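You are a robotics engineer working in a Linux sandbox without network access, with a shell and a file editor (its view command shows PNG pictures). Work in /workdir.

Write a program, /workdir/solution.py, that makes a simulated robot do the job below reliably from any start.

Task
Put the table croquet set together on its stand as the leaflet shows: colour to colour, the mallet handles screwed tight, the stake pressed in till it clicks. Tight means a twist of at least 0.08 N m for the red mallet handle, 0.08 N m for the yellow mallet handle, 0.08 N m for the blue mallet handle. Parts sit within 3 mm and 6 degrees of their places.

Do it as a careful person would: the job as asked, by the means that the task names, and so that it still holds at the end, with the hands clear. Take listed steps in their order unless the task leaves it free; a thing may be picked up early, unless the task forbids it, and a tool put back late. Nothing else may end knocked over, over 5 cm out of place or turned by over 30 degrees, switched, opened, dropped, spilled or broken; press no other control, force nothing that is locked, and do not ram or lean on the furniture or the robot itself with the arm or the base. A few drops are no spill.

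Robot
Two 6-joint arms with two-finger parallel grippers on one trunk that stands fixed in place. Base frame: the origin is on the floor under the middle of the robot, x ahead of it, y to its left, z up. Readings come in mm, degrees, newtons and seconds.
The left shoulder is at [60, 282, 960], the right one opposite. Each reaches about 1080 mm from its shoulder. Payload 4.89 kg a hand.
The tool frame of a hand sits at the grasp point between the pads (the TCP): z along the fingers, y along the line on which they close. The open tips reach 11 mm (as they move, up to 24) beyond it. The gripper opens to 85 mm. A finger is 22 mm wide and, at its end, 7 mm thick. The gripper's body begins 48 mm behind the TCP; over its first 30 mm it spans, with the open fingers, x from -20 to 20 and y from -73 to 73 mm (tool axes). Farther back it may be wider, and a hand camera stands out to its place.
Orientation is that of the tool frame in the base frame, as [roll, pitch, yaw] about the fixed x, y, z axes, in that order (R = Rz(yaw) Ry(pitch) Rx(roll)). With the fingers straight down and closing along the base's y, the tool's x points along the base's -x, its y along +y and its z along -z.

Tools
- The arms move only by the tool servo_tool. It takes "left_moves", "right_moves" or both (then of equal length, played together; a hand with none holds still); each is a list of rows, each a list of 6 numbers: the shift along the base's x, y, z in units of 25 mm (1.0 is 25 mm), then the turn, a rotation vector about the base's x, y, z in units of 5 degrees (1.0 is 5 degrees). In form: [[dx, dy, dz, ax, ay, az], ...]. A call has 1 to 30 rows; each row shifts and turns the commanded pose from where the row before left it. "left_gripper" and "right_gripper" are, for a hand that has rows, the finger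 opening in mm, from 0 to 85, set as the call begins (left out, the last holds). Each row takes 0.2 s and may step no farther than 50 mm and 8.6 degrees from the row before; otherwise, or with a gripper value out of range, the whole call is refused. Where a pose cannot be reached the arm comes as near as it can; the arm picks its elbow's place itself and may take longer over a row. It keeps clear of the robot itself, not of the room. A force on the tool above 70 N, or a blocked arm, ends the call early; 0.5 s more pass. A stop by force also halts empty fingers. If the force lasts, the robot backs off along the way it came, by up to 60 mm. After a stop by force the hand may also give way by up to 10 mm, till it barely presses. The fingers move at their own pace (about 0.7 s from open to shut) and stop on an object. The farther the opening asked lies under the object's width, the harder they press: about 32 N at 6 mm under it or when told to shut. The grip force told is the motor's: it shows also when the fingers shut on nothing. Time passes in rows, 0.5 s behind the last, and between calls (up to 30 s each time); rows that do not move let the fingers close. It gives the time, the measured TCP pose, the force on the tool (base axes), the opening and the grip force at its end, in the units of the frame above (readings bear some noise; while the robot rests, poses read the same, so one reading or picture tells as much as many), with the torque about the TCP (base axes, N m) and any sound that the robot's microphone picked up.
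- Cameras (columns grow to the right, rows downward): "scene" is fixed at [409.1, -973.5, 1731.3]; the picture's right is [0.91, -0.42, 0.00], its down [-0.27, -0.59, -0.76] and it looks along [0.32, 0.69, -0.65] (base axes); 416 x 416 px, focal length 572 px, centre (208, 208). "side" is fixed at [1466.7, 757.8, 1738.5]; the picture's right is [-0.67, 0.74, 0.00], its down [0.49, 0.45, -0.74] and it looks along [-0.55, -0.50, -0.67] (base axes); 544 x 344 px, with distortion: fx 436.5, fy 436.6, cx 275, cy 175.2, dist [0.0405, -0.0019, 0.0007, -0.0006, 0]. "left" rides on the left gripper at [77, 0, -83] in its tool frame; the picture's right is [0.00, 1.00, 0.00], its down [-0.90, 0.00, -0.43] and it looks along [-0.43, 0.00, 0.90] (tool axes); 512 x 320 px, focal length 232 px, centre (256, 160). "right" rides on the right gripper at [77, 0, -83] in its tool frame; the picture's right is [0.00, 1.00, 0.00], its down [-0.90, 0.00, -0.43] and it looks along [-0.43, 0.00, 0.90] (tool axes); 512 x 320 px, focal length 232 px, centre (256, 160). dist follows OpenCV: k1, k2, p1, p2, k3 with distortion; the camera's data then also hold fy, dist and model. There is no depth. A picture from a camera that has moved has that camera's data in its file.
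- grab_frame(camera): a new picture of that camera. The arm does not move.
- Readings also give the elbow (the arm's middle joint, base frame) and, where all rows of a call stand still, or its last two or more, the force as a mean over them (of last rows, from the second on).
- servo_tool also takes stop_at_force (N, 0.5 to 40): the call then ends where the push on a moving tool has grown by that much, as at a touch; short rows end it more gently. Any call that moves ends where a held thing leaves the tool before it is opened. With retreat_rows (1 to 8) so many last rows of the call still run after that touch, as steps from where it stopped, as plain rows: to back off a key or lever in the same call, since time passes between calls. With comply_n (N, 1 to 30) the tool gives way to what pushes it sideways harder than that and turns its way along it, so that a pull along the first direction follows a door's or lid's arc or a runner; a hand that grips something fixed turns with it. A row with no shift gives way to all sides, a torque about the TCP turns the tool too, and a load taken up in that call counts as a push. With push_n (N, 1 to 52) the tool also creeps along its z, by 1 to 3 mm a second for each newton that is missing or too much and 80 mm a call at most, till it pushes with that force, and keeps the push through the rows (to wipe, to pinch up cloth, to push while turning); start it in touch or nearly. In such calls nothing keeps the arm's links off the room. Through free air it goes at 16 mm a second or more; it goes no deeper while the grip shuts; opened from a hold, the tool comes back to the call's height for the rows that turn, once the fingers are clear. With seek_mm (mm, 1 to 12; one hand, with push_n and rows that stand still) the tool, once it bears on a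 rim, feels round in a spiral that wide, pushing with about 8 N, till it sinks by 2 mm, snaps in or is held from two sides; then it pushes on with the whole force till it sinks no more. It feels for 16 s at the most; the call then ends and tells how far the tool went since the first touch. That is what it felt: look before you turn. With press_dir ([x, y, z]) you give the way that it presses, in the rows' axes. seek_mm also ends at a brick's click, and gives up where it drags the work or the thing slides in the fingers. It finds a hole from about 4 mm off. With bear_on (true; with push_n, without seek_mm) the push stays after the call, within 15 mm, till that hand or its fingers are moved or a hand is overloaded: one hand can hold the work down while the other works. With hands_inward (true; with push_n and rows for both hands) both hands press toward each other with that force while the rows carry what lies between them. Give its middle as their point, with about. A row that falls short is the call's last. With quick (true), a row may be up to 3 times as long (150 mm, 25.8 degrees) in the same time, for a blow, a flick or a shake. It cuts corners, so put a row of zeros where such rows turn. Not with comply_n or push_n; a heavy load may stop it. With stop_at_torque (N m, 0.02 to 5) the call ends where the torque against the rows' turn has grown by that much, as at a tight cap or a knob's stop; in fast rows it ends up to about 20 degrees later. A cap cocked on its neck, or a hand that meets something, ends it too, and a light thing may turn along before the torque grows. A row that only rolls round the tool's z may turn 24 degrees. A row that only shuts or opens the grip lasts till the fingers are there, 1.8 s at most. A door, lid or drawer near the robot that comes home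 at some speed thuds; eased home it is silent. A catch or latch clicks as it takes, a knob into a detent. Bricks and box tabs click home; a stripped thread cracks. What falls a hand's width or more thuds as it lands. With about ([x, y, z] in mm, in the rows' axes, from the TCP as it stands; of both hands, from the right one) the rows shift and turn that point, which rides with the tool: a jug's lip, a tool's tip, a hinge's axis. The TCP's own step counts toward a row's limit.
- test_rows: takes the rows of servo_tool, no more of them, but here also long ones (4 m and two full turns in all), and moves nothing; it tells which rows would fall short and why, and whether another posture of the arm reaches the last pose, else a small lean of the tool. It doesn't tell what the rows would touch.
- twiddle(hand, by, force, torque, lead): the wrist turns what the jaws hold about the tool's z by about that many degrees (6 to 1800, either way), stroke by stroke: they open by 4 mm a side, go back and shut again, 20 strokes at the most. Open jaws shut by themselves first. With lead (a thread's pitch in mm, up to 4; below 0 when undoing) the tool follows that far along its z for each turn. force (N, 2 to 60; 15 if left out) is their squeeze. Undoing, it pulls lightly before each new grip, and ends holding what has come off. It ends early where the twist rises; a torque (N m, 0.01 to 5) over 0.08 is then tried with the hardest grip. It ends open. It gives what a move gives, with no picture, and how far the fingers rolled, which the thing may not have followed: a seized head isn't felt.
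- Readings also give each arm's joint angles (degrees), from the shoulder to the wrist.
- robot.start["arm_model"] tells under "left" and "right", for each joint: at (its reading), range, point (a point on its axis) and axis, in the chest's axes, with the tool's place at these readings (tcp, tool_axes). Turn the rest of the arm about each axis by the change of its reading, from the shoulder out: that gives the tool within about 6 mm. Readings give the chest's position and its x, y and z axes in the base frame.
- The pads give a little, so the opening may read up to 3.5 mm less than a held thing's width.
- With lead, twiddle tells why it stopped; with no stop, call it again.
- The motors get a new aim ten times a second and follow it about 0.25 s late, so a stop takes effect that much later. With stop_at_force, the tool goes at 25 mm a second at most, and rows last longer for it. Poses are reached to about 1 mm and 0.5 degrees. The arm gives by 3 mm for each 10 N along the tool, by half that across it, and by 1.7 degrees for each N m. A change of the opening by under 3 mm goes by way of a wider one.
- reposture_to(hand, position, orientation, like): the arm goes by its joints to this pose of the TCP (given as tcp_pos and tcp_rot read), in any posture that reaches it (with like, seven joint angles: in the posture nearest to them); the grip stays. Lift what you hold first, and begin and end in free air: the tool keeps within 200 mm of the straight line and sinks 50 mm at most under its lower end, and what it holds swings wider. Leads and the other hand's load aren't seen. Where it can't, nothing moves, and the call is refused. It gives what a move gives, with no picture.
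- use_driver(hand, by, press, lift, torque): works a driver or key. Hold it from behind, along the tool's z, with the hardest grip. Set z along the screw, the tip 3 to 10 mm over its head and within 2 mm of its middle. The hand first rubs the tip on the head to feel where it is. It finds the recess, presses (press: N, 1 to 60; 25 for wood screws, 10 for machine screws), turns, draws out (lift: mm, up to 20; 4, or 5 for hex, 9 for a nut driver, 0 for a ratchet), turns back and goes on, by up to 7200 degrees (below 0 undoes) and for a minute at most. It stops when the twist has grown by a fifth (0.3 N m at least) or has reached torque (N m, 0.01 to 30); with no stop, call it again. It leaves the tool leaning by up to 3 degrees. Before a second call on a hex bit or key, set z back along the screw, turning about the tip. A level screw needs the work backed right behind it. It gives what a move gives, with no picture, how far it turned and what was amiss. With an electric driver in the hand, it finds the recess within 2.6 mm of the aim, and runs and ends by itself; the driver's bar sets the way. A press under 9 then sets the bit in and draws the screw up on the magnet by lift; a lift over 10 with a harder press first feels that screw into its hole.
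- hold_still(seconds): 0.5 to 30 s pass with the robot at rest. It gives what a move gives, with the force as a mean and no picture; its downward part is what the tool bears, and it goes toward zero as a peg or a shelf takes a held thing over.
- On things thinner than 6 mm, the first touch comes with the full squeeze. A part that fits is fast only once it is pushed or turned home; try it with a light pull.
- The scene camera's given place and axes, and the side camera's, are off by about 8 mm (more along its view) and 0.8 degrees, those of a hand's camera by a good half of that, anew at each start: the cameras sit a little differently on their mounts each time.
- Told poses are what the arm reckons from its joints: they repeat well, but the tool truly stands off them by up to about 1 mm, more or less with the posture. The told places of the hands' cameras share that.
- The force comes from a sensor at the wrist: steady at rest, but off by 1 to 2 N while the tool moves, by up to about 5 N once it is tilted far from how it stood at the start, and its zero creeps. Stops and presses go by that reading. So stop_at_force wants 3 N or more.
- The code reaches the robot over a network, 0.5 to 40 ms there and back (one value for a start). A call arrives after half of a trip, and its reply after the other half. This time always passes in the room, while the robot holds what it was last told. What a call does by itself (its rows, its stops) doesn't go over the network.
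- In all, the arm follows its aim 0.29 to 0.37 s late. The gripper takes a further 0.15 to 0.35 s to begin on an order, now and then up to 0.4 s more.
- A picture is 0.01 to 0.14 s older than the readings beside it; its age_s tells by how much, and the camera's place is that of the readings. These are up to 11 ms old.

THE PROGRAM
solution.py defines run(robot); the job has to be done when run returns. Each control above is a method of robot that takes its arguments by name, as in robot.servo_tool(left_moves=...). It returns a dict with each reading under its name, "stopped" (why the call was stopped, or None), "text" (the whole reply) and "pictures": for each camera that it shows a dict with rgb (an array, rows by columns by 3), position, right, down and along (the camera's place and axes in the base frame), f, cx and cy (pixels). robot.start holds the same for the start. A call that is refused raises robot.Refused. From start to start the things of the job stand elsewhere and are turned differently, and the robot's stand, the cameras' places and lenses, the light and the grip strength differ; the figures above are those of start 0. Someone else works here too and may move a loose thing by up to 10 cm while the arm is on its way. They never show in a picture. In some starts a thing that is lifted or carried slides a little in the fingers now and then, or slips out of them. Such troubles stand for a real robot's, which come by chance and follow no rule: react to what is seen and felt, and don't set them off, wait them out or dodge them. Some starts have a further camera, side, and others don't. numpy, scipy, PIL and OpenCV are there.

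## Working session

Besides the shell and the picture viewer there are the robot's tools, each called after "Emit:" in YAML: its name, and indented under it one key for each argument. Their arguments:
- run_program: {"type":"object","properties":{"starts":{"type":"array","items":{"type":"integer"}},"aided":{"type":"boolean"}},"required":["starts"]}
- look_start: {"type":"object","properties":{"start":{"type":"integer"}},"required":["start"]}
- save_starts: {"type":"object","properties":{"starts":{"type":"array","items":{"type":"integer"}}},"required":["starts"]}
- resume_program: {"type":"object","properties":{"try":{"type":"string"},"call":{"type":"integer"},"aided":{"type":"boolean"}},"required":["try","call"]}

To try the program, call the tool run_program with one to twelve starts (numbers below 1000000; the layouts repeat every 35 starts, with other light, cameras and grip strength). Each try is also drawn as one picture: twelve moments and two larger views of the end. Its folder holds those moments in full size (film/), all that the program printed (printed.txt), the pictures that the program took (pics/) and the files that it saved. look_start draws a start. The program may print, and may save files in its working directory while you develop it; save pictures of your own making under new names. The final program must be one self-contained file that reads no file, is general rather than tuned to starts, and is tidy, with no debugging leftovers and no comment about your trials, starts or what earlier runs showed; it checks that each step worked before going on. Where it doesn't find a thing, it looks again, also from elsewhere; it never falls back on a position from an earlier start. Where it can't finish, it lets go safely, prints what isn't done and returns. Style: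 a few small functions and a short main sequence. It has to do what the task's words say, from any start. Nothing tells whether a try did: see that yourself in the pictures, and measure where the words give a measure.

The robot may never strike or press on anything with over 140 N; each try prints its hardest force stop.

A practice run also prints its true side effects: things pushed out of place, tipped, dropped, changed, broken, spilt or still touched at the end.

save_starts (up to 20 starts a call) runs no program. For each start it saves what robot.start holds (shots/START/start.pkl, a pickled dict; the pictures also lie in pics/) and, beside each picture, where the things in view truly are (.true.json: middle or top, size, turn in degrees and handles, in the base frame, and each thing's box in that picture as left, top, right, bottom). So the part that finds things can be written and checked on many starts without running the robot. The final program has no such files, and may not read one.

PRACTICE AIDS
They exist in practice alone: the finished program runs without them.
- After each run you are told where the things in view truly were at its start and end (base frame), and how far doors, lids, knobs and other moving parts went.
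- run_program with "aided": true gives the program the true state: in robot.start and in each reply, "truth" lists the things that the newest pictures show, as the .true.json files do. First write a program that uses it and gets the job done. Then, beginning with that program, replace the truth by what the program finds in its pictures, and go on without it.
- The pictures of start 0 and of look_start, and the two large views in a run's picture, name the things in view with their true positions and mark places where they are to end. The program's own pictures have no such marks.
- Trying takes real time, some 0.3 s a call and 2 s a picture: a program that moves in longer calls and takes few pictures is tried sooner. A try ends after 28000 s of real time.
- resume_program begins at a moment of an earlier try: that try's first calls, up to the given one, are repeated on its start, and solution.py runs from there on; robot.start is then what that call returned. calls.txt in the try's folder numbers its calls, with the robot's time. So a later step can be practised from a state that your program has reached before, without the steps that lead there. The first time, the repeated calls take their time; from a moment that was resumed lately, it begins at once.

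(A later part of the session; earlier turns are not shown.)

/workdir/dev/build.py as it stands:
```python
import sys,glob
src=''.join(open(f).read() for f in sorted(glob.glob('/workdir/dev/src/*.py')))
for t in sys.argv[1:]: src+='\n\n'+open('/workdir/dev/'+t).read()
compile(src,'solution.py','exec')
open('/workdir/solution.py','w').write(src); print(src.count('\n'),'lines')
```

```bash
cd /workdir/dev; cat src/d_find.py
```

```text
# ------------------------------------------------------------------ finding things

POSTS = {"left": ((680, 100), (800, 300), (680, 480)), "right": ((680, -100), (820, -300), (680, -450))}
SURE, FAIR = 0.4, 0.3       # scores for a thing that may be anywhere and for one that is expected


def scan(bench, offset):
    """For each arm, pictures of its half of the table from above."""
    return {arm: [photograph(bench, arm, shift(*np.add(post, offset), 1090) @ DOWN) for post in POSTS[arm.side]]
            for arm in bench.arms}


def photograph(bench, arm, pose):
    bench.travel(arm, pose, opening=0)
    return arm.view()


def nearest_views(views, point):
    far = [norm(view.camera[:3, 3] - point) + 1000 * (1 - sample(view.open, view.project(point[None]))[0]) for view in views]
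    return [view for view, distance in zip(views, far) if distance < 1.75 * min(far)]


def enough(part):
    """The score from which a part counts as found. Thin wire shows poorly from afar."""
    return FAIR if part.kind == "hoop" else SURE


def search(bench, views, part):
    """The best pose at which pictures show a part, and its score."""
    def doubt(poses):
        """For lying on its side, for a place that misled before, and for standing where no rack holds it up."""
        middles, standing = part.centre(poses), upright(poses)
        misled = np.any([norm(middles - point, axis=-1) < 20 for kind, point in bench.mirages if kind == part.kind], 0)
        if part.kind in ("handle", "stake"):    # the stand has wood and all the colours side by side
            misled = misled | over(bench.stand.pose, middles.reshape(-1, 3)).reshape(standing.shape)
        racked = bench.origin is None or norm(middles - bench.origin, axis=-1) < 270
        return 0.2 * ~standing + 0.4 * misled + {"hoop": 5, "stake": 0.3}.get(part.kind, 0) * (standing > racked)

    stand = None if part is bench.stand else bench.stand.pose
    return max((refine(nearest_views(views, part.anchor(guess)), part, guess) for guess in guesses(views, part, stand, doubt)),
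               key=lambda found: (found[1] > enough(part), found[1] - doubt(found[0])), default=(None, 0))


def calibrate(bench, arm, far):
    """Find how a hand's camera sits on its mount, from far and near pictures of the stand."""
    stand = bench.stand
    views = far + [bench.look(arm, stand.pose[:3, 3], 270, yaw) for yaw in (-75, 75)]
    seen = [max(search(bench, [view], stand), refine([view], stand, stand.pose), key=lambda found: found[1]) for view in views]
    seen = [pose if score > FAIR else stand.pose for pose, score in seen]
    pose, change = fit(views, stand, stand.pose, stand.pose, (12, 12, 0, 0, 0, 3, 5, 5, 7, 0.7, 0.7, 0.7), (12, 6, 3, 2, 2), seen)
    for view in views:
        view.camera = view.camera @ change
    scores = [match([view], stand, pose) for view in views]
    if min(max(scores[:-2]), *scores[-2:]) < 0.45:
        raise Trouble("the pictures of the stand disagree")
    arm.mount, arm.calibrated, stand.pose = change, True, pose


def survey(bench, wanted):
    """Find the stand and the loose parts; look again from elsewhere while a wanted one is missing."""
    missing = [part for part in bench.parts if not part.mounted]
    for offset in ((0, 0), (-30, 70), (30, -70)):
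        pictures = scan(bench, offset + bench.random.uniform(-15, 15, 2))
        views = sum(pictures.values(), [])
        pose, score = max((search(bench, [view], bench.stand) for view in views), key=lambda found: found[1])
        if score < FAIR:
            continue
        bench.set_stand(pose)
        for arm, far in pictures.items():
            if not arm.calibrated:
                calibrate(bench, arm, far)
        missing = find_parts(bench, views, missing)
        bench.room = free_room(bench, views)
        if not any(part.done for part in bench.parts):
            bench.rack = make_rack(bench.known())
        review(bench, views)
        if not set(missing) & set(wanted):
            return
    raise Trouble("it was not found")


def find_parts(bench, views, parts):
    """Find parts, the big ones first, leaving out of the pictures what is explained. Gives those not found."""
    for part in parts:
        part.pose = None
    for part in parts:
        pose, score = in_seat(bench, nearest_views(views, bench.seat(part)[:3, 3]), part)
        if score > SURE and part.kind != "head":
            part.pose, part.mounted = pose, True
    views = [view.without(bench.known()) for view in views]
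    loose = [part for part in parts if not part.mounted]
    for part in sorted(loose, key=lambda part: part.kind in ("ball", "stake", "hoop")):
        pose, score = search(bench, views, part)
        if score > enough(part):
            part.pose = pose
            views = [view.without([part]) for view in views]
            if part.kind in ("head", "ball", "handle"):     # hoops and the stake are too easily mistaken from afar
                bench.set_loose(part, pose)
            if bench.origin is None and part.kind == "handle":
                bench.origin = part.centre()
    hoops = [part for part in bench.parts if part.kind == "hoop" and not part.mounted]
    poses = sorted((hoop.pose for hoop in hoops), key=lambda pose: 1e9 if pose is None else norm(step(pose, bench.stand.pose)[0]))
    for hoop, pose in zip(hoops, poses):
        hoop.pose = pose
    return [part for part in bench.parts if part.pose is None]


def review(bench, views):
    """Put balls and hoops back on the list that no longer show in their seats."""
    for part in bench.parts:
        if part.done and part.kind in ("ball", "hoop"):
            part.done = in_seat(bench, nearest_views(views, part.centre()), part)[1] > 0.2


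def free_room(bench, views):
    """For each 5 mm cell of the table, the distance to the nearest thing or edge, the stand aside."""
    grid = table_grid(5)
    free = np.max([sample(view.paint["table"] * view.open, view.project(grid)) for view in views], 0) > 0.5
    free = free & (grid[..., 0] < bench.walls[0]) | over(bench.stand.pose, grid, 12)
    free = cv2.morphologyEx(np.uint8(free), cv2.MORPH_CLOSE, np.ones((2, 2), np.uint8))
    edge = int(np.median(free.argmax(0)))
    free[max(edge - 5, 0):edge + 2] = 1     # a corner of the stand may stand out a little over the near edge
    for part in bench.known():
        if not part.mounted:
            spheres = beads(part.blocks)
            middles = carried(part.pose, spheres[:, :3])
            free[(norm(grid[..., None, :2] - middles[:, :2], axis=-1) < spheres[:, 3] + 2).any(-1)] = 0
    return 5 * cv2.distanceTransform(np.pad(free, 1), cv2.DIST_L2, 5)[1:-1, 1:-1]


def see(bench, view, part):
    """Take the place of the stand or of a loose part from a close picture. It may have been moved a little way."""
    rest = view.without([other for other in bench.known() if other is not part])
    probes = carried(part.pose, np.array([point for point, _ in part.probes], float))
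    if part is bench.stand and sample(rest.open, rest.project(probes)).sum() < 6:       # only a corner of it shows
        return bench.set_stand(fit([rest], part, part.pose, part.pose, (3, 3, 0, 0, 0, 0.5), (6, 3, 2))[0])
    pose, score = refine([rest if part is bench.stand else view], part, part.pose)
    if score < 0.55:
        found, better = search(bench, [rest], part)
        if better > score + 0.05 and norm(part.centre(found) - part.centre()) < 140:
            pose, score = found, better
    if score < FAIR + 0.05:
        bench.mirages.append((part.kind, part.centre()))
        raise Trouble(f"the {part.kind} is not where it was")
    if part is bench.stand:
        bench.set_stand(pose)
    else:
        bench.set_loose(part, pose)


def locate(bench, part):
    """Take the height and the slant of a loose part from close pictures from two sides. Gives the pictures."""
    arm, views, seen = bench.nearest_arm(part.centre()), [], []
    for yaw in (-60, 60):
        views.append(bench.look(arm, part.centre(), 220, yaw))
        see(bench, views[-1], part)
        seen.append(part.pose)
    part.pose = fit(views, part, part.pose, shift(*part.centre()), (10, 10, 10, 8, 8, 8), (5, 4, 2, 2), seen)[0]
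    return views


def see_load(arm, view):
    """Take from a picture how a part sits between the fingers. Most likely it has not slid."""
    part, hold = arm.load
    pinch, pose = view.tool @ shift(z=10), view.tool @ inv(hold)
    along, _, height = (hold @ shift(z=20))[:3, 3]
    if part.kind == "hoop" and abs(along) > 12:     # held by a leg, it may have swung about that
        leg = pose @ shift(21 * np.sign(along), 0, height)
        starts = [leg @ turn(z=swung) @ inv(leg) @ pose for swung in (0, -20, 20, -40, 40)]
        part.pose, score = likeliest([view], part, [fit([view], part, start, leg, (1, 1, 3, 3, 3, 10), (8, 4, 2, 2))[0] for start in starts])
        if score < 0.05:
            raise Trouble("it does not show between the fingers")
    elif part.kind == "hoop":
        part.pose = pose @ shift(*leg_tip(view, pose))
    else:
        turns = np.array((0.3, 1, 0.7)) * (part.kind != "ball")
        poses = [fit([view], part, pose, pinch, (1, 0.4, 1, *turns), (4, 2, 2))[0]]
        for slid, swung in itertools.product((0, 9, 20) if part.girth else (0, 9), (0, -8, 8) if turns.any() else (0,)):
            start = pinch @ shift(z=slid) @ turn(y=swung) @ inv(pinch) @ pose
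            poses.append(fit([view], part, start, pinch, (2, 0.4, 4, *turns * (1, 4, 2)), (10, 5, 2, 2))[0])
        pose, score = likeliest([view], part, poses, 0.25 if part.girth else 0.13)
        part.pose = pose if score > FAIR else poses[0]
    arm.load = part, inv(part.pose) @ view.tool


def in_seat(bench, views, part):
    """The pose and score of a part in its seat, moved only as the seat lets it."""
    snug = (0.5, 0.5, 0.5, 0.3, 0.3, 0.5)
    ways = {"head": [(shift(), (1, *snug[1:]), 3)] + [(shift(3 * s, 0, 4) @ turn(y=-8 * s), (2, 1, 1, 0.3, 1, 0.5), 5) for s in (-1, 1)],
            "handle": [(shift(z=-9), snug, 3), (shift(), (0.5, 0.5, 1, 2, 2, 0), 12)],
            "hoop": [(turn(x=lean), (0.5, 0.5, 0.5, 4, 0.5, 0.5), 5) for lean in (0, -5, 5)],
            "stake": [(shift(), snug, 3), (shift(z=8), (0.5, 0.5, 3, 1, 1, 0), 6)]}.get(part.kind, [(shift(), snug, 2)])
    seat = bench.seat(part)
    views = [view.without([other for other in bench.known() if other is not part and
                           norm(other.centre() - view.camera[:3, 3]) < norm(part.centre(seat) - view.camera[:3, 3])]) for view in views]
    return likeliest(views, part, [fit(views, part, seat @ start, seat, spread, (reach, 2, 2))[0] for start, spread, reach in ways])


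def check(bench, view, part):
    """Make sure from a close picture that a part is in its seat. Gives its pose in the seat's frame."""
    see(bench, view, bench.stand)
    part.pose, score = in_seat(bench, [view], part)
    part.mounted = score > FAIR and (part.kind != "head" or shows_hole(view, part.pose) and angle(part.pose[:3, 2], UP) < 4)
    if not part.mounted:
        raise Trouble("it does not sit in its place")
    return inv(bench.seat(part)) @ part.pose
```

```bash
cd /workdir/dev; cat src/c_motion.py
```

```text
# ------------------------------------------------------------------ moving

class Arm:
    """One arm with its hand and camera. Both arms share the latest readings."""

    kind = "hand"

    def __init__(self, robot, readings, side):
        self.robot, self.readings, self.side = robot, readings, side
        self.sign = 1 if side == "left" else -1
        self.base = np.array([60, 420 * self.sign, 960.0])
        self.home = shift(660, 460 * self.sign, 1090) @ DOWN
        self.mount, self.tint, self.calibrated = np.eye(4), None, False
        self.load = None    # the part in the fingers and the tool's pose in its frame
        self.width = 0.0    # of what the fingers last closed on
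        self.shut = 0.0     # the opening that they were then told

    @property
    def pose(self):
        pose = shift(*self.readings[f"{self.side}_tcp_pos"])
        pose[:3, :3] = Rotation.from_euler("xyz", self.readings[f"{self.side}_tcp_rot"], degrees=True).as_matrix()
        return pose

    @property
    def opening(self):
        return self.readings[f"{self.side}_opening"]

    @property
    def weight(self):
        return -self.readings[f"{self.side}_force"][2]

    @property
    def blocks(self):
        return finger_blocks(self.opening) + HAND_BLOCKS

    def holds(self):
        """Whether the load is still between the fingers."""
        if self.opening < (self.width + self.shut) / 2:
            self.load = None
        return self.load is not None

    def call(self, control, **arguments):
        try:
            reply = getattr(self.robot, control)(**arguments)
        except self.robot.Refused as refusal:
            raise Trouble(f"{control} was refused: {refusal}") from None
        self.readings.update(reply)
        return reply

    def view(self):
        picture = self.call("grab_frame", camera=self.side)["pictures"][self.side]
        view = View(picture, self.pose, self.opening, self.mount, self.tint)
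        self.tint = view.tint
        return view

    def rows(self, rows, opening=None, **options):
        if opening is not None:
            options[f"{self.side}_gripper"] = float(np.clip(opening, 0, 85))
        return self.call("servo_tool", **{f"{self.side}_moves": [list(map(float, row)) for row in rows]}, **options)

    def grip(self, opening):
        self.rows([np.zeros(6)], opening)

    def clasp(self, width, pressing=False):
        """Close on a thing and tell whether it is there. Wire that lies flat is nipped gently, the tips pressed on the table."""
        self.width, self.shut = width, 2 * pressing
        if pressing:
            self.rows([np.zeros(6)] * 3, push_n=12)
            self.rows([np.zeros(6)] * 8, self.shut, push_n=12)
        else:
            self.grip(0)
        return max(width - 5, (width + self.shut) / 2) < self.opening < width + 3

    def follow(self, poses, opening=None, **options):
        """Pass through poses, a row for each. Gives the last reply."""
        for first in range(0, len(poses), 28):
            way = [self.pose, *poses[first:first + 28]]
            steps = [step(a, b) for a, b in zip(way, way[1:])]
            reply = self.rows([np.r_[d / 25, w / 5] for d, w in steps] + [np.zeros(6)] * 2, opening, **options)
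            opening = None
            if self.load and not self.holds():
                raise Trouble("it slipped out of the fingers")
            if reply["stopped"]:
                break
        return reply

    def line(self, goal, pace=20, **options):
        """Go straight to a pose, by rows of at most pace mm."""
        start = self.pose
        d, w = step(start, goal)
        count = int(max(norm(d) / pace, norm(w) / 6)) + 1
        return self.follow([shift(*start[:3, 3] + d * s) @ turn(*w * s) @ shift(*-start[:3, 3]) @ start
                            for s in np.arange(1, count + 1) / count], **options)

    def settle(self, goal, within=0.6):
        """Go straight to a pose and take out what the arm is off by."""
        for _ in range(3):
            d, w = step(self.pose, goal)
            if max(norm(d), norm(w)) < within:
                return
            self.line(goal)

    def wrist(self, poses):
        """For tool poses: the arm's heading and the axis across it, the wrist's middle and the wrist link's way."""
        middle = poses[:, :3, 3] - 242 * poses[:, :3, 2]
        x, y = (middle - self.base)[:, :2].T
        heading = np.arctan2(y, x) + self.sign * np.arcsin(133 / np.maximum(np.hypot(x, y), 134))
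        across = np.c_[-np.sin(heading), np.cos(heading), np.zeros(len(poses))]
        link = np.cross(poses[:, :3, 2], across)
        return heading, across, middle, link / (norm(link, axis=1, keepdims=True) + 1e-9)

    def roll(self, poses):
        """For tool poses, how far the hand is turned about its own axis from the middle of its range."""
        link = self.wrist(poses)[3]
        return np.degrees(np.arctan2((link * poses[:, :3, 1]).sum(1), -(link * poses[:, :3, 0]).sum(1)))

    def strain(self, poses):
        """How near tool poses are to the arm's limits: 0 is easy, 1 or more cannot be done."""
        _, across, middle, link = self.wrist(poses)
        stretch = norm(middle - 100 * link + 133 * self.sign * across - self.base, axis=1)
        roll, sideways = abs(self.roll(poses)), abs((poses[:, :3, 2] * across).sum(1))
        return np.max([(stretch - 770) / 40, (380 - stretch) / 60, (roll - 138) / 33, (sideways - 0.6) / 0.3], 0).clip(0)

    def links(self, poses):
        """Spheres along the wrist, the forearm and the upper arm, for each tool pose."""
        _, across, middle, link = self.wrist(poses)
        inward = -133 * self.sign * across
        bend = middle - 100 * link
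        way = bend - inward - self.base
        stretch = norm(way, axis=1, keepdims=True)
        along = np.minimum((425 ** 2 - 392 ** 2 + stretch ** 2) / (2 * stretch), 425)
        elbow = self.base + (along * way + np.sqrt(425 ** 2 - along ** 2) * np.cross(way, across)) / stretch
        chain = ((middle, bend, 52), (bend, bend - inward, 52), (bend - inward, elbow, 50), (elbow + inward, self.base + inward, 65))
        return np.stack([np.c_[a + (b - a) * s, np.full(len(a), r)] for a, b, r in chain for s in np.linspace(0, 1, 5)], 1)

    def unfold(self, pose):
        """A pose as position, lean and yaw, the yaw such that it changes smoothly within the wrist's range."""
        axis = np.cross(-UP, pose[:3, 2])
        lean = axis / (norm(axis) + 1e-9) * angle(-UP, pose[:3, 2])
        level = turn(*-lean) @ pose @ DOWN
        near = np.degrees(self.wrist(pose[None])[0][0]) - self.roll(pose[None])[0]
        yaw = near + (np.degrees(np.arctan2(level[1, 0], level[0, 0])) - near + 180) % 360 - 180
        return np.r_[pose[:3, 3], lean[:2], yaw]


def fold(points):
    """The poses for rows of position, lean and yaw."""
    zero = np.zeros((len(points), 1))
    rotation = Rotation.from_rotvec(np.c_[points[:, 3:5], zero], degrees=True) * Rotation.from_euler("z", points[:, 5:], degrees=True)
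    poses = np.tile(np.eye(4), (len(points), 1, 1))
    poses[:, :3, :3], poses[:, :3, 3] = rotation.as_matrix(), points[:, :3]
    return poses @ DOWN


def extent(change):
    """How many path samples a change of position, lean and yaw takes."""
    return np.maximum(norm(change[..., :3], axis=-1) / 12, norm(change[..., 3:], axis=-1) / 3.5)


def between(*points):
    """Path samples along straight lines through some points, without the first."""
    return np.vstack([np.linspace(a, b, int(extent(b - a)) + 2)[1:] for a, b in zip(points, points[1:])])


class Bench:
    """The arms and what is known about the things on the table."""

    def __init__(self, robot):
        readings = dict(robot.start)
        self.left, self.right = self.arms = [Arm(robot, readings, side) for side in ("left", "right")]
        self.stand, self.parts = make_stand(), make_parts()
        self.room = None    # for each cell of the table, how far off the nearest thing or edge is
        self.walls = np.array([950.0, 625.0])   # where the leaflet and the furniture to the left may begin
        self.origin = None  # where the handles stood at first
        self.rack = make_rack([])
        self.mirages = []   # kinds and places at which a close look found nothing
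        self.misses = []    # places at which the fingers did not get hold
        self.random = np.random.default_rng(0)

    def other(self, arm):
        return self.left if arm is self.right else self.right

    def holder(self):
        return next((arm for arm in self.arms if arm.holds()), None)

    def known(self):
        return [part for part in self.parts if part.pose is not None]

    def seat(self, part):
        return self.stand.pose @ part.seat

    def set_stand(self, pose):
        for part in self.parts:
            if part.mounted:
                part.pose = pose @ inv(self.stand.pose) @ part.pose
        self.stand.pose = pose

    def set_loose(self, part, pose):
        """Note where a part lies. There is room for the fingers round it."""
        part.pose = pose
        self.walls = np.maximum(self.walls, part.centre()[:2] + (40, 70))

    def clearance(self, arm, poses, opening, ignore=(), floor=TABLE + 35, laden=True):
        """For tool poses, how far the arm and its load stay from everything else."""
        spheres = beads(finger_blocks(opening) + HAND_BLOCKS)
        if arm.load and laden:
            part, hold = arm.load
            load = beads(part.blocks)
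            spheres = np.vstack([spheres, np.c_[carried(inv(hold), load[:, :3]), load[:, 3]]])
            ignore = [*ignore, part]
        links = arm.links(poses)
        points = np.concatenate([carried(poses, spheres[:, :3]), links[..., :3]], 1)
        radii = np.r_[spheres[:, 3], links[0, :, 3]]
        x, y, z = np.moveaxis(points, -1, 0)
        walls = np.maximum(np.minimum(self.walls[0] + 0.45 * (z - TABLE) - x, self.walls[1] - y), z - 1005)
        gaps = np.minimum(walls, radii + 4 * (z - radii - floor))
        for thing in [self.stand, self.rack, *self.known(), *(other for other in self.arms if other.load and other is not arm)]:
            if thing.pose is not None and thing not in ignore:
                local = carried(inv(thing.pose), points)
                for block in thing.blocks:
                    corner = min(*block[3:], {"stand": 1, "hand": 3, "head": 4}.get(thing.kind, 16))
                    outside = (abs(local - block[:3]) - block[3:] + corner).clip(0)
                    gaps = np.minimum(gaps, np.sqrt((outside ** 2).sum(-1)) - corner)
        return (gaps - radii).min(1)

    def apart(self, arm, poses):
        """For tool poses, how far the two arms stay from each other."""
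        def spheres(arm, poses):
            hand = np.concatenate([carried(poses, np.array([[15, 0, -50.0], [20, 0, -130]])), np.full((len(poses), 2, 1), 90)], 2)
            return np.concatenate([hand, arm.links(poses)], 1)
        mine, its = spheres(arm, poses)[:, :, None], spheres(self.other(arm), self.other(arm).pose[None])
        gaps = norm(mine[..., :3] - its[..., :3], axis=-1) - mine[..., 3] - its[..., 3]
        if self.other(arm).load:
            gaps[:, :2, :2] = np.inf    # the hands meet, and clearance has their true shapes
        return gaps.min((1, 2))

    def route(self, arm, goal, opening):
        """Path samples to a pose that keep clear of everything. Trees of clear lines grow from both ends till they meet."""
        start, end = arm.unfold(arm.pose), arm.unfold(goal)
        ends = fold(np.array([start, end]))
        slack = self.clearance(arm, ends, opening) - 1
        limit, spacing = max(1, arm.strain(ends).max() + 0.02), min(20, self.apart(arm, ends).min() - 5)
        edge = min(640, start[0] - 1, end[0] - 1)       # the way stays over the table

        def fine(points):
            poses = fold(points)
            need = np.min([slack[i] + 2 * (extent(points - point) - 3).clip(0) for i, point in enumerate((start, end))], 0).clip(max=18)
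            return (points[:, 0].min() > edge and arm.strain(poses).max() < limit and self.apart(arm, poses).min() > spacing
                    and (self.clearance(arm, poses, opening) >= need).all())

        def joined(a, b):
            return fine(between(a, b)[::-5]) and fine(between(a, b))

        def shortened(chain):
            reached = next(i for i in range(len(chain) - 1, 0, -1) if i == 1 or joined(chain[0], chain[i]))
            return chain[:1] + (shortened(chain[reached:]) if reached < len(chain) - 1 else chain[-1:])

        def vias():
            for height, point in itertools.product(np.arange(max(start[2], end[2]) + 30, 1140, 30), (start, end)):
                yield np.r_[point[:2], height, point[3:]]
            for scale in np.geomspace(0.5, 2, 2000) * self.random.uniform(0.3, 1, 2000):
                point = start + (end - start) * self.random.uniform(-0.3, 1.3, 2).clip(0, 1).repeat(3)
                yield point + scale * self.random.normal((-40, 0, 120, 0, 0, 0), (70, 70, 60, 10, 10, 15))

        if joined(start, end):
            return between(start, end)
        trees = [[start]], [[end]]
        for via in (via for via in vias() if fine(via[None])):
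            chains = [min(tree, key=lambda chain: extent(via - chain[-1])) + [via] for tree in trees]
            reached = [joined(*chain[-2:]) for chain in chains]
            if all(reached):
                return between(*shortened(chains[0] + chains[1][-2::-1]))
            for tree, chain in itertools.compress(zip(trees, chains), reached):
                tree.append(chain)
        raise Trouble("there is no clear way for the arm")

    def travel(self, arm, goal, opening=None):
        """Take a hand to a pose through free air, the other arm out of the way unless it holds something out."""
        crowded = self.apart(arm, fold(between(arm.unfold(arm.pose), arm.unfold(goal)))).min() < 100
        if crowded and goal is not arm.home and not self.other(arm).load:
            self.park(self.other(arm))
        if opening is not None and opening < arm.opening - 3:
            arm.grip(opening)
        for _ in range(2):
            path = self.route(arm, goal, max(arm.opening, opening or 0))
            stopped = arm.follow(fold(path)[::-2][::-1], opening if opening and opening > arm.opening + 3 else None)["stopped"]
            if "left the tool" not in (stopped or ""):      # that is late word of a slip, and no reason to stay
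                break
        if stopped or norm(step(arm.pose, goal)[0]) > 10:
            raise Trouble(f"the {arm.side} arm did not get there ({stopped})")

    def park(self, arm):
        if norm(step(arm.pose, arm.home)[0]) > 10:
            self.travel(arm, arm.home)

    def viewpoint(self, arm, point, distance, yaw=0):
        """A clear pose from which the camera sees a point, near to a distance and to a yaw from the arm's heading."""
        heading = np.degrees(np.arctan2(*(point - arm.base)[1::-1]))
        options = np.array(list(itertools.product(range(-150, 151, 15), (0, 40, 80, 130), (0, 15, 30), (0, 50, 100))))
        poses = np.array([shift(*point) @ turn(z=heading) @ shift(-back) @ turn(y=-lean) @ turn(z=roll) @ DOWN
                          @ shift(0.33 * (distance + far) - 77, 0, 83 - 0.94 * (distance + far))
                          for roll, far, lean, back in options])
        strain = arm.strain(poses)
        cost = abs(options - (yaw, 0, 0, 0)) @ (0.1, 0.04, 0.15, 0.05) + 3 * strain + 100 * (strain > 0.9)
        best = np.argsort(cost)[:120]
        clear = self.clearance(arm, poses[best], arm.opening) > 18
        if cost[best[clear.argmax()]] > 100 or not clear.any():
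            raise Trouble("there is no place to look from")
        return poses[best[clear.argmax()]]

    def look(self, arm, point, distance, yaw=0):
        self.travel(arm, self.viewpoint(arm, point, distance, yaw))
        return arm.view()

    def nearest_arm(self, point):
        return min(self.arms, key=lambda arm: norm(point - arm.base))
```

```bash
cd /workdir/dev; cp -r src src_bak9; python3 build.py; cd /workdir; python3 -c "
import ast,sys
src=open('solution.py').read(); ast.parse(src)
print('open(' in src, 'truth' in src, 'pickle' in src, max(map(len,src.splitlines())))
"; tail -5 solution.py; cat dev/m39.py
```

```text
1538 lines
False False False 141
        assemble(bench)
    for arm in bench.arms:
        attempt(bench.park, f"{arm.side} arm", arm)
    missing = [part.name for part in bench.parts if not part.done]
    print("Not done: " + ", ".join(missing) if missing else "The set is together.")
import numpy as np
# start: stand x y yaw | heads r y b | balls r y b | hoops | stake
D={
300:((718,-28,121),[(720,-129),(675,-54),(630,22)],[(768,-100),(723,-25),(679,51)],[(793,-38),(823,-88),(713,91),(745,43)],(768,2)),
301:((743,6,113),[(732,-94),(697,-14),(662,67)],[(783,-72),(748,8),(713,89)],[(813,-14),(836,-68),(756,126),(777,72)],(796,29)),
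302:((730,-73,-158),[(830,-87),(749,-119),(666,-152)],[(810,-35),(728,-67),(646,-99)],[(753,-3),(806,21),(612,-59),(666,-38)],(709,-19)),
303:((718,55,-5),[(635,112),(723,105),(810,98)],[(630,56),(718,49),(805,42)],[(666,-1),(609,5),(818,-13),(760,-8)],(714,-3)),
304:((714,5,-68),[(727,105),(761,24),(794,-57)],[(675,84),(709,3),(742,-79)],[(642,25),(620,79),(701,-114),(678,-61)],(661,-17)),
305:((725,-58,-176),[(816,-103),(728,-108),(640,-114)],[(813,-47),(725,-52),(637,-58)],[(768,2),(826,5),(617,-9),(674,-4)],(721,0)),
306:((713,-18,-178),[(802,-65),(714,-68),(626,-71)],[(800,-9),(712,-12),(624,-15)],[(816,42),(606,35),(664,37)],(711,40)),
307:((747,0,90),[(697,-89),(697,-1),(696,88)],[(753,-88),(753,0),(752,88)],[(804,-47),(804,-105),(803,105),(806,47)],(805,0)),
308:((725,32,-94),[(782,116),(775,28),(769,-60)],[(726,120),(719,32),(713,-55)],[(672,82),(677,141),(664,-11),(662,-69)],(668,36)),
309:((777,28,86),[(721,-57),(727,31),(733,120)],[(777,-60),(783,28),(788,116)],[(831,-22),(829,-80),(842,129),(837,71)],(835,25)),
310:((714,56,-82),[(751,150),(763,64),(776,-24)],[(696,142),(708,55),(720,-32)],[(649,94),(642,152),(669,-56),(662,1)],(656,48)),
311:((692,39,-104),[(761,113),(740,27),(720,-58)],[(707,126),(686,41),(665,-45)],[(661,155),(648,98),(623,7),(612,-49)],(635,53)),
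}
def report(D):
  for s,(st,H,B,O,K) in D.items():
    P=np.array([st[:2],*B,K],float); Q=np.array([(0,0),(-88,-6),(0,-6),(88,-6),(0,-58)],float)
    p,q=P-P.mean(0),Q-Q.mean(0); a=np.arctan2((q[:,0]*p[:,1]-q[:,1]*p[:,0]).sum(),(p*q).sum())
    R=np.array([[np.cos(a),-np.sin(a)],[np.sin(a),np.cos(a)]]); f=lambda X:(np.array(X,float)-P.mean(0))@R+Q.mean(0)
    h=f(H)-[(-88,50),(0,50),(88,50)]; o=f(O); o=o[np.argsort(o[:,0])]
    o=o-np.array([(min((-105,-47,47,105),key=lambda u:abs(u-x)),-58) for x in o[:,0]])
    print(s,'heads',np.hypot(*h.T).round(1),'balls/stake',np.hypot(*(f(P)-Q).T).max().round(1),'hoops u',o[:,0].round(1),'v',o[:,1].round(1))
if __name__=='__main__': report(D)
```

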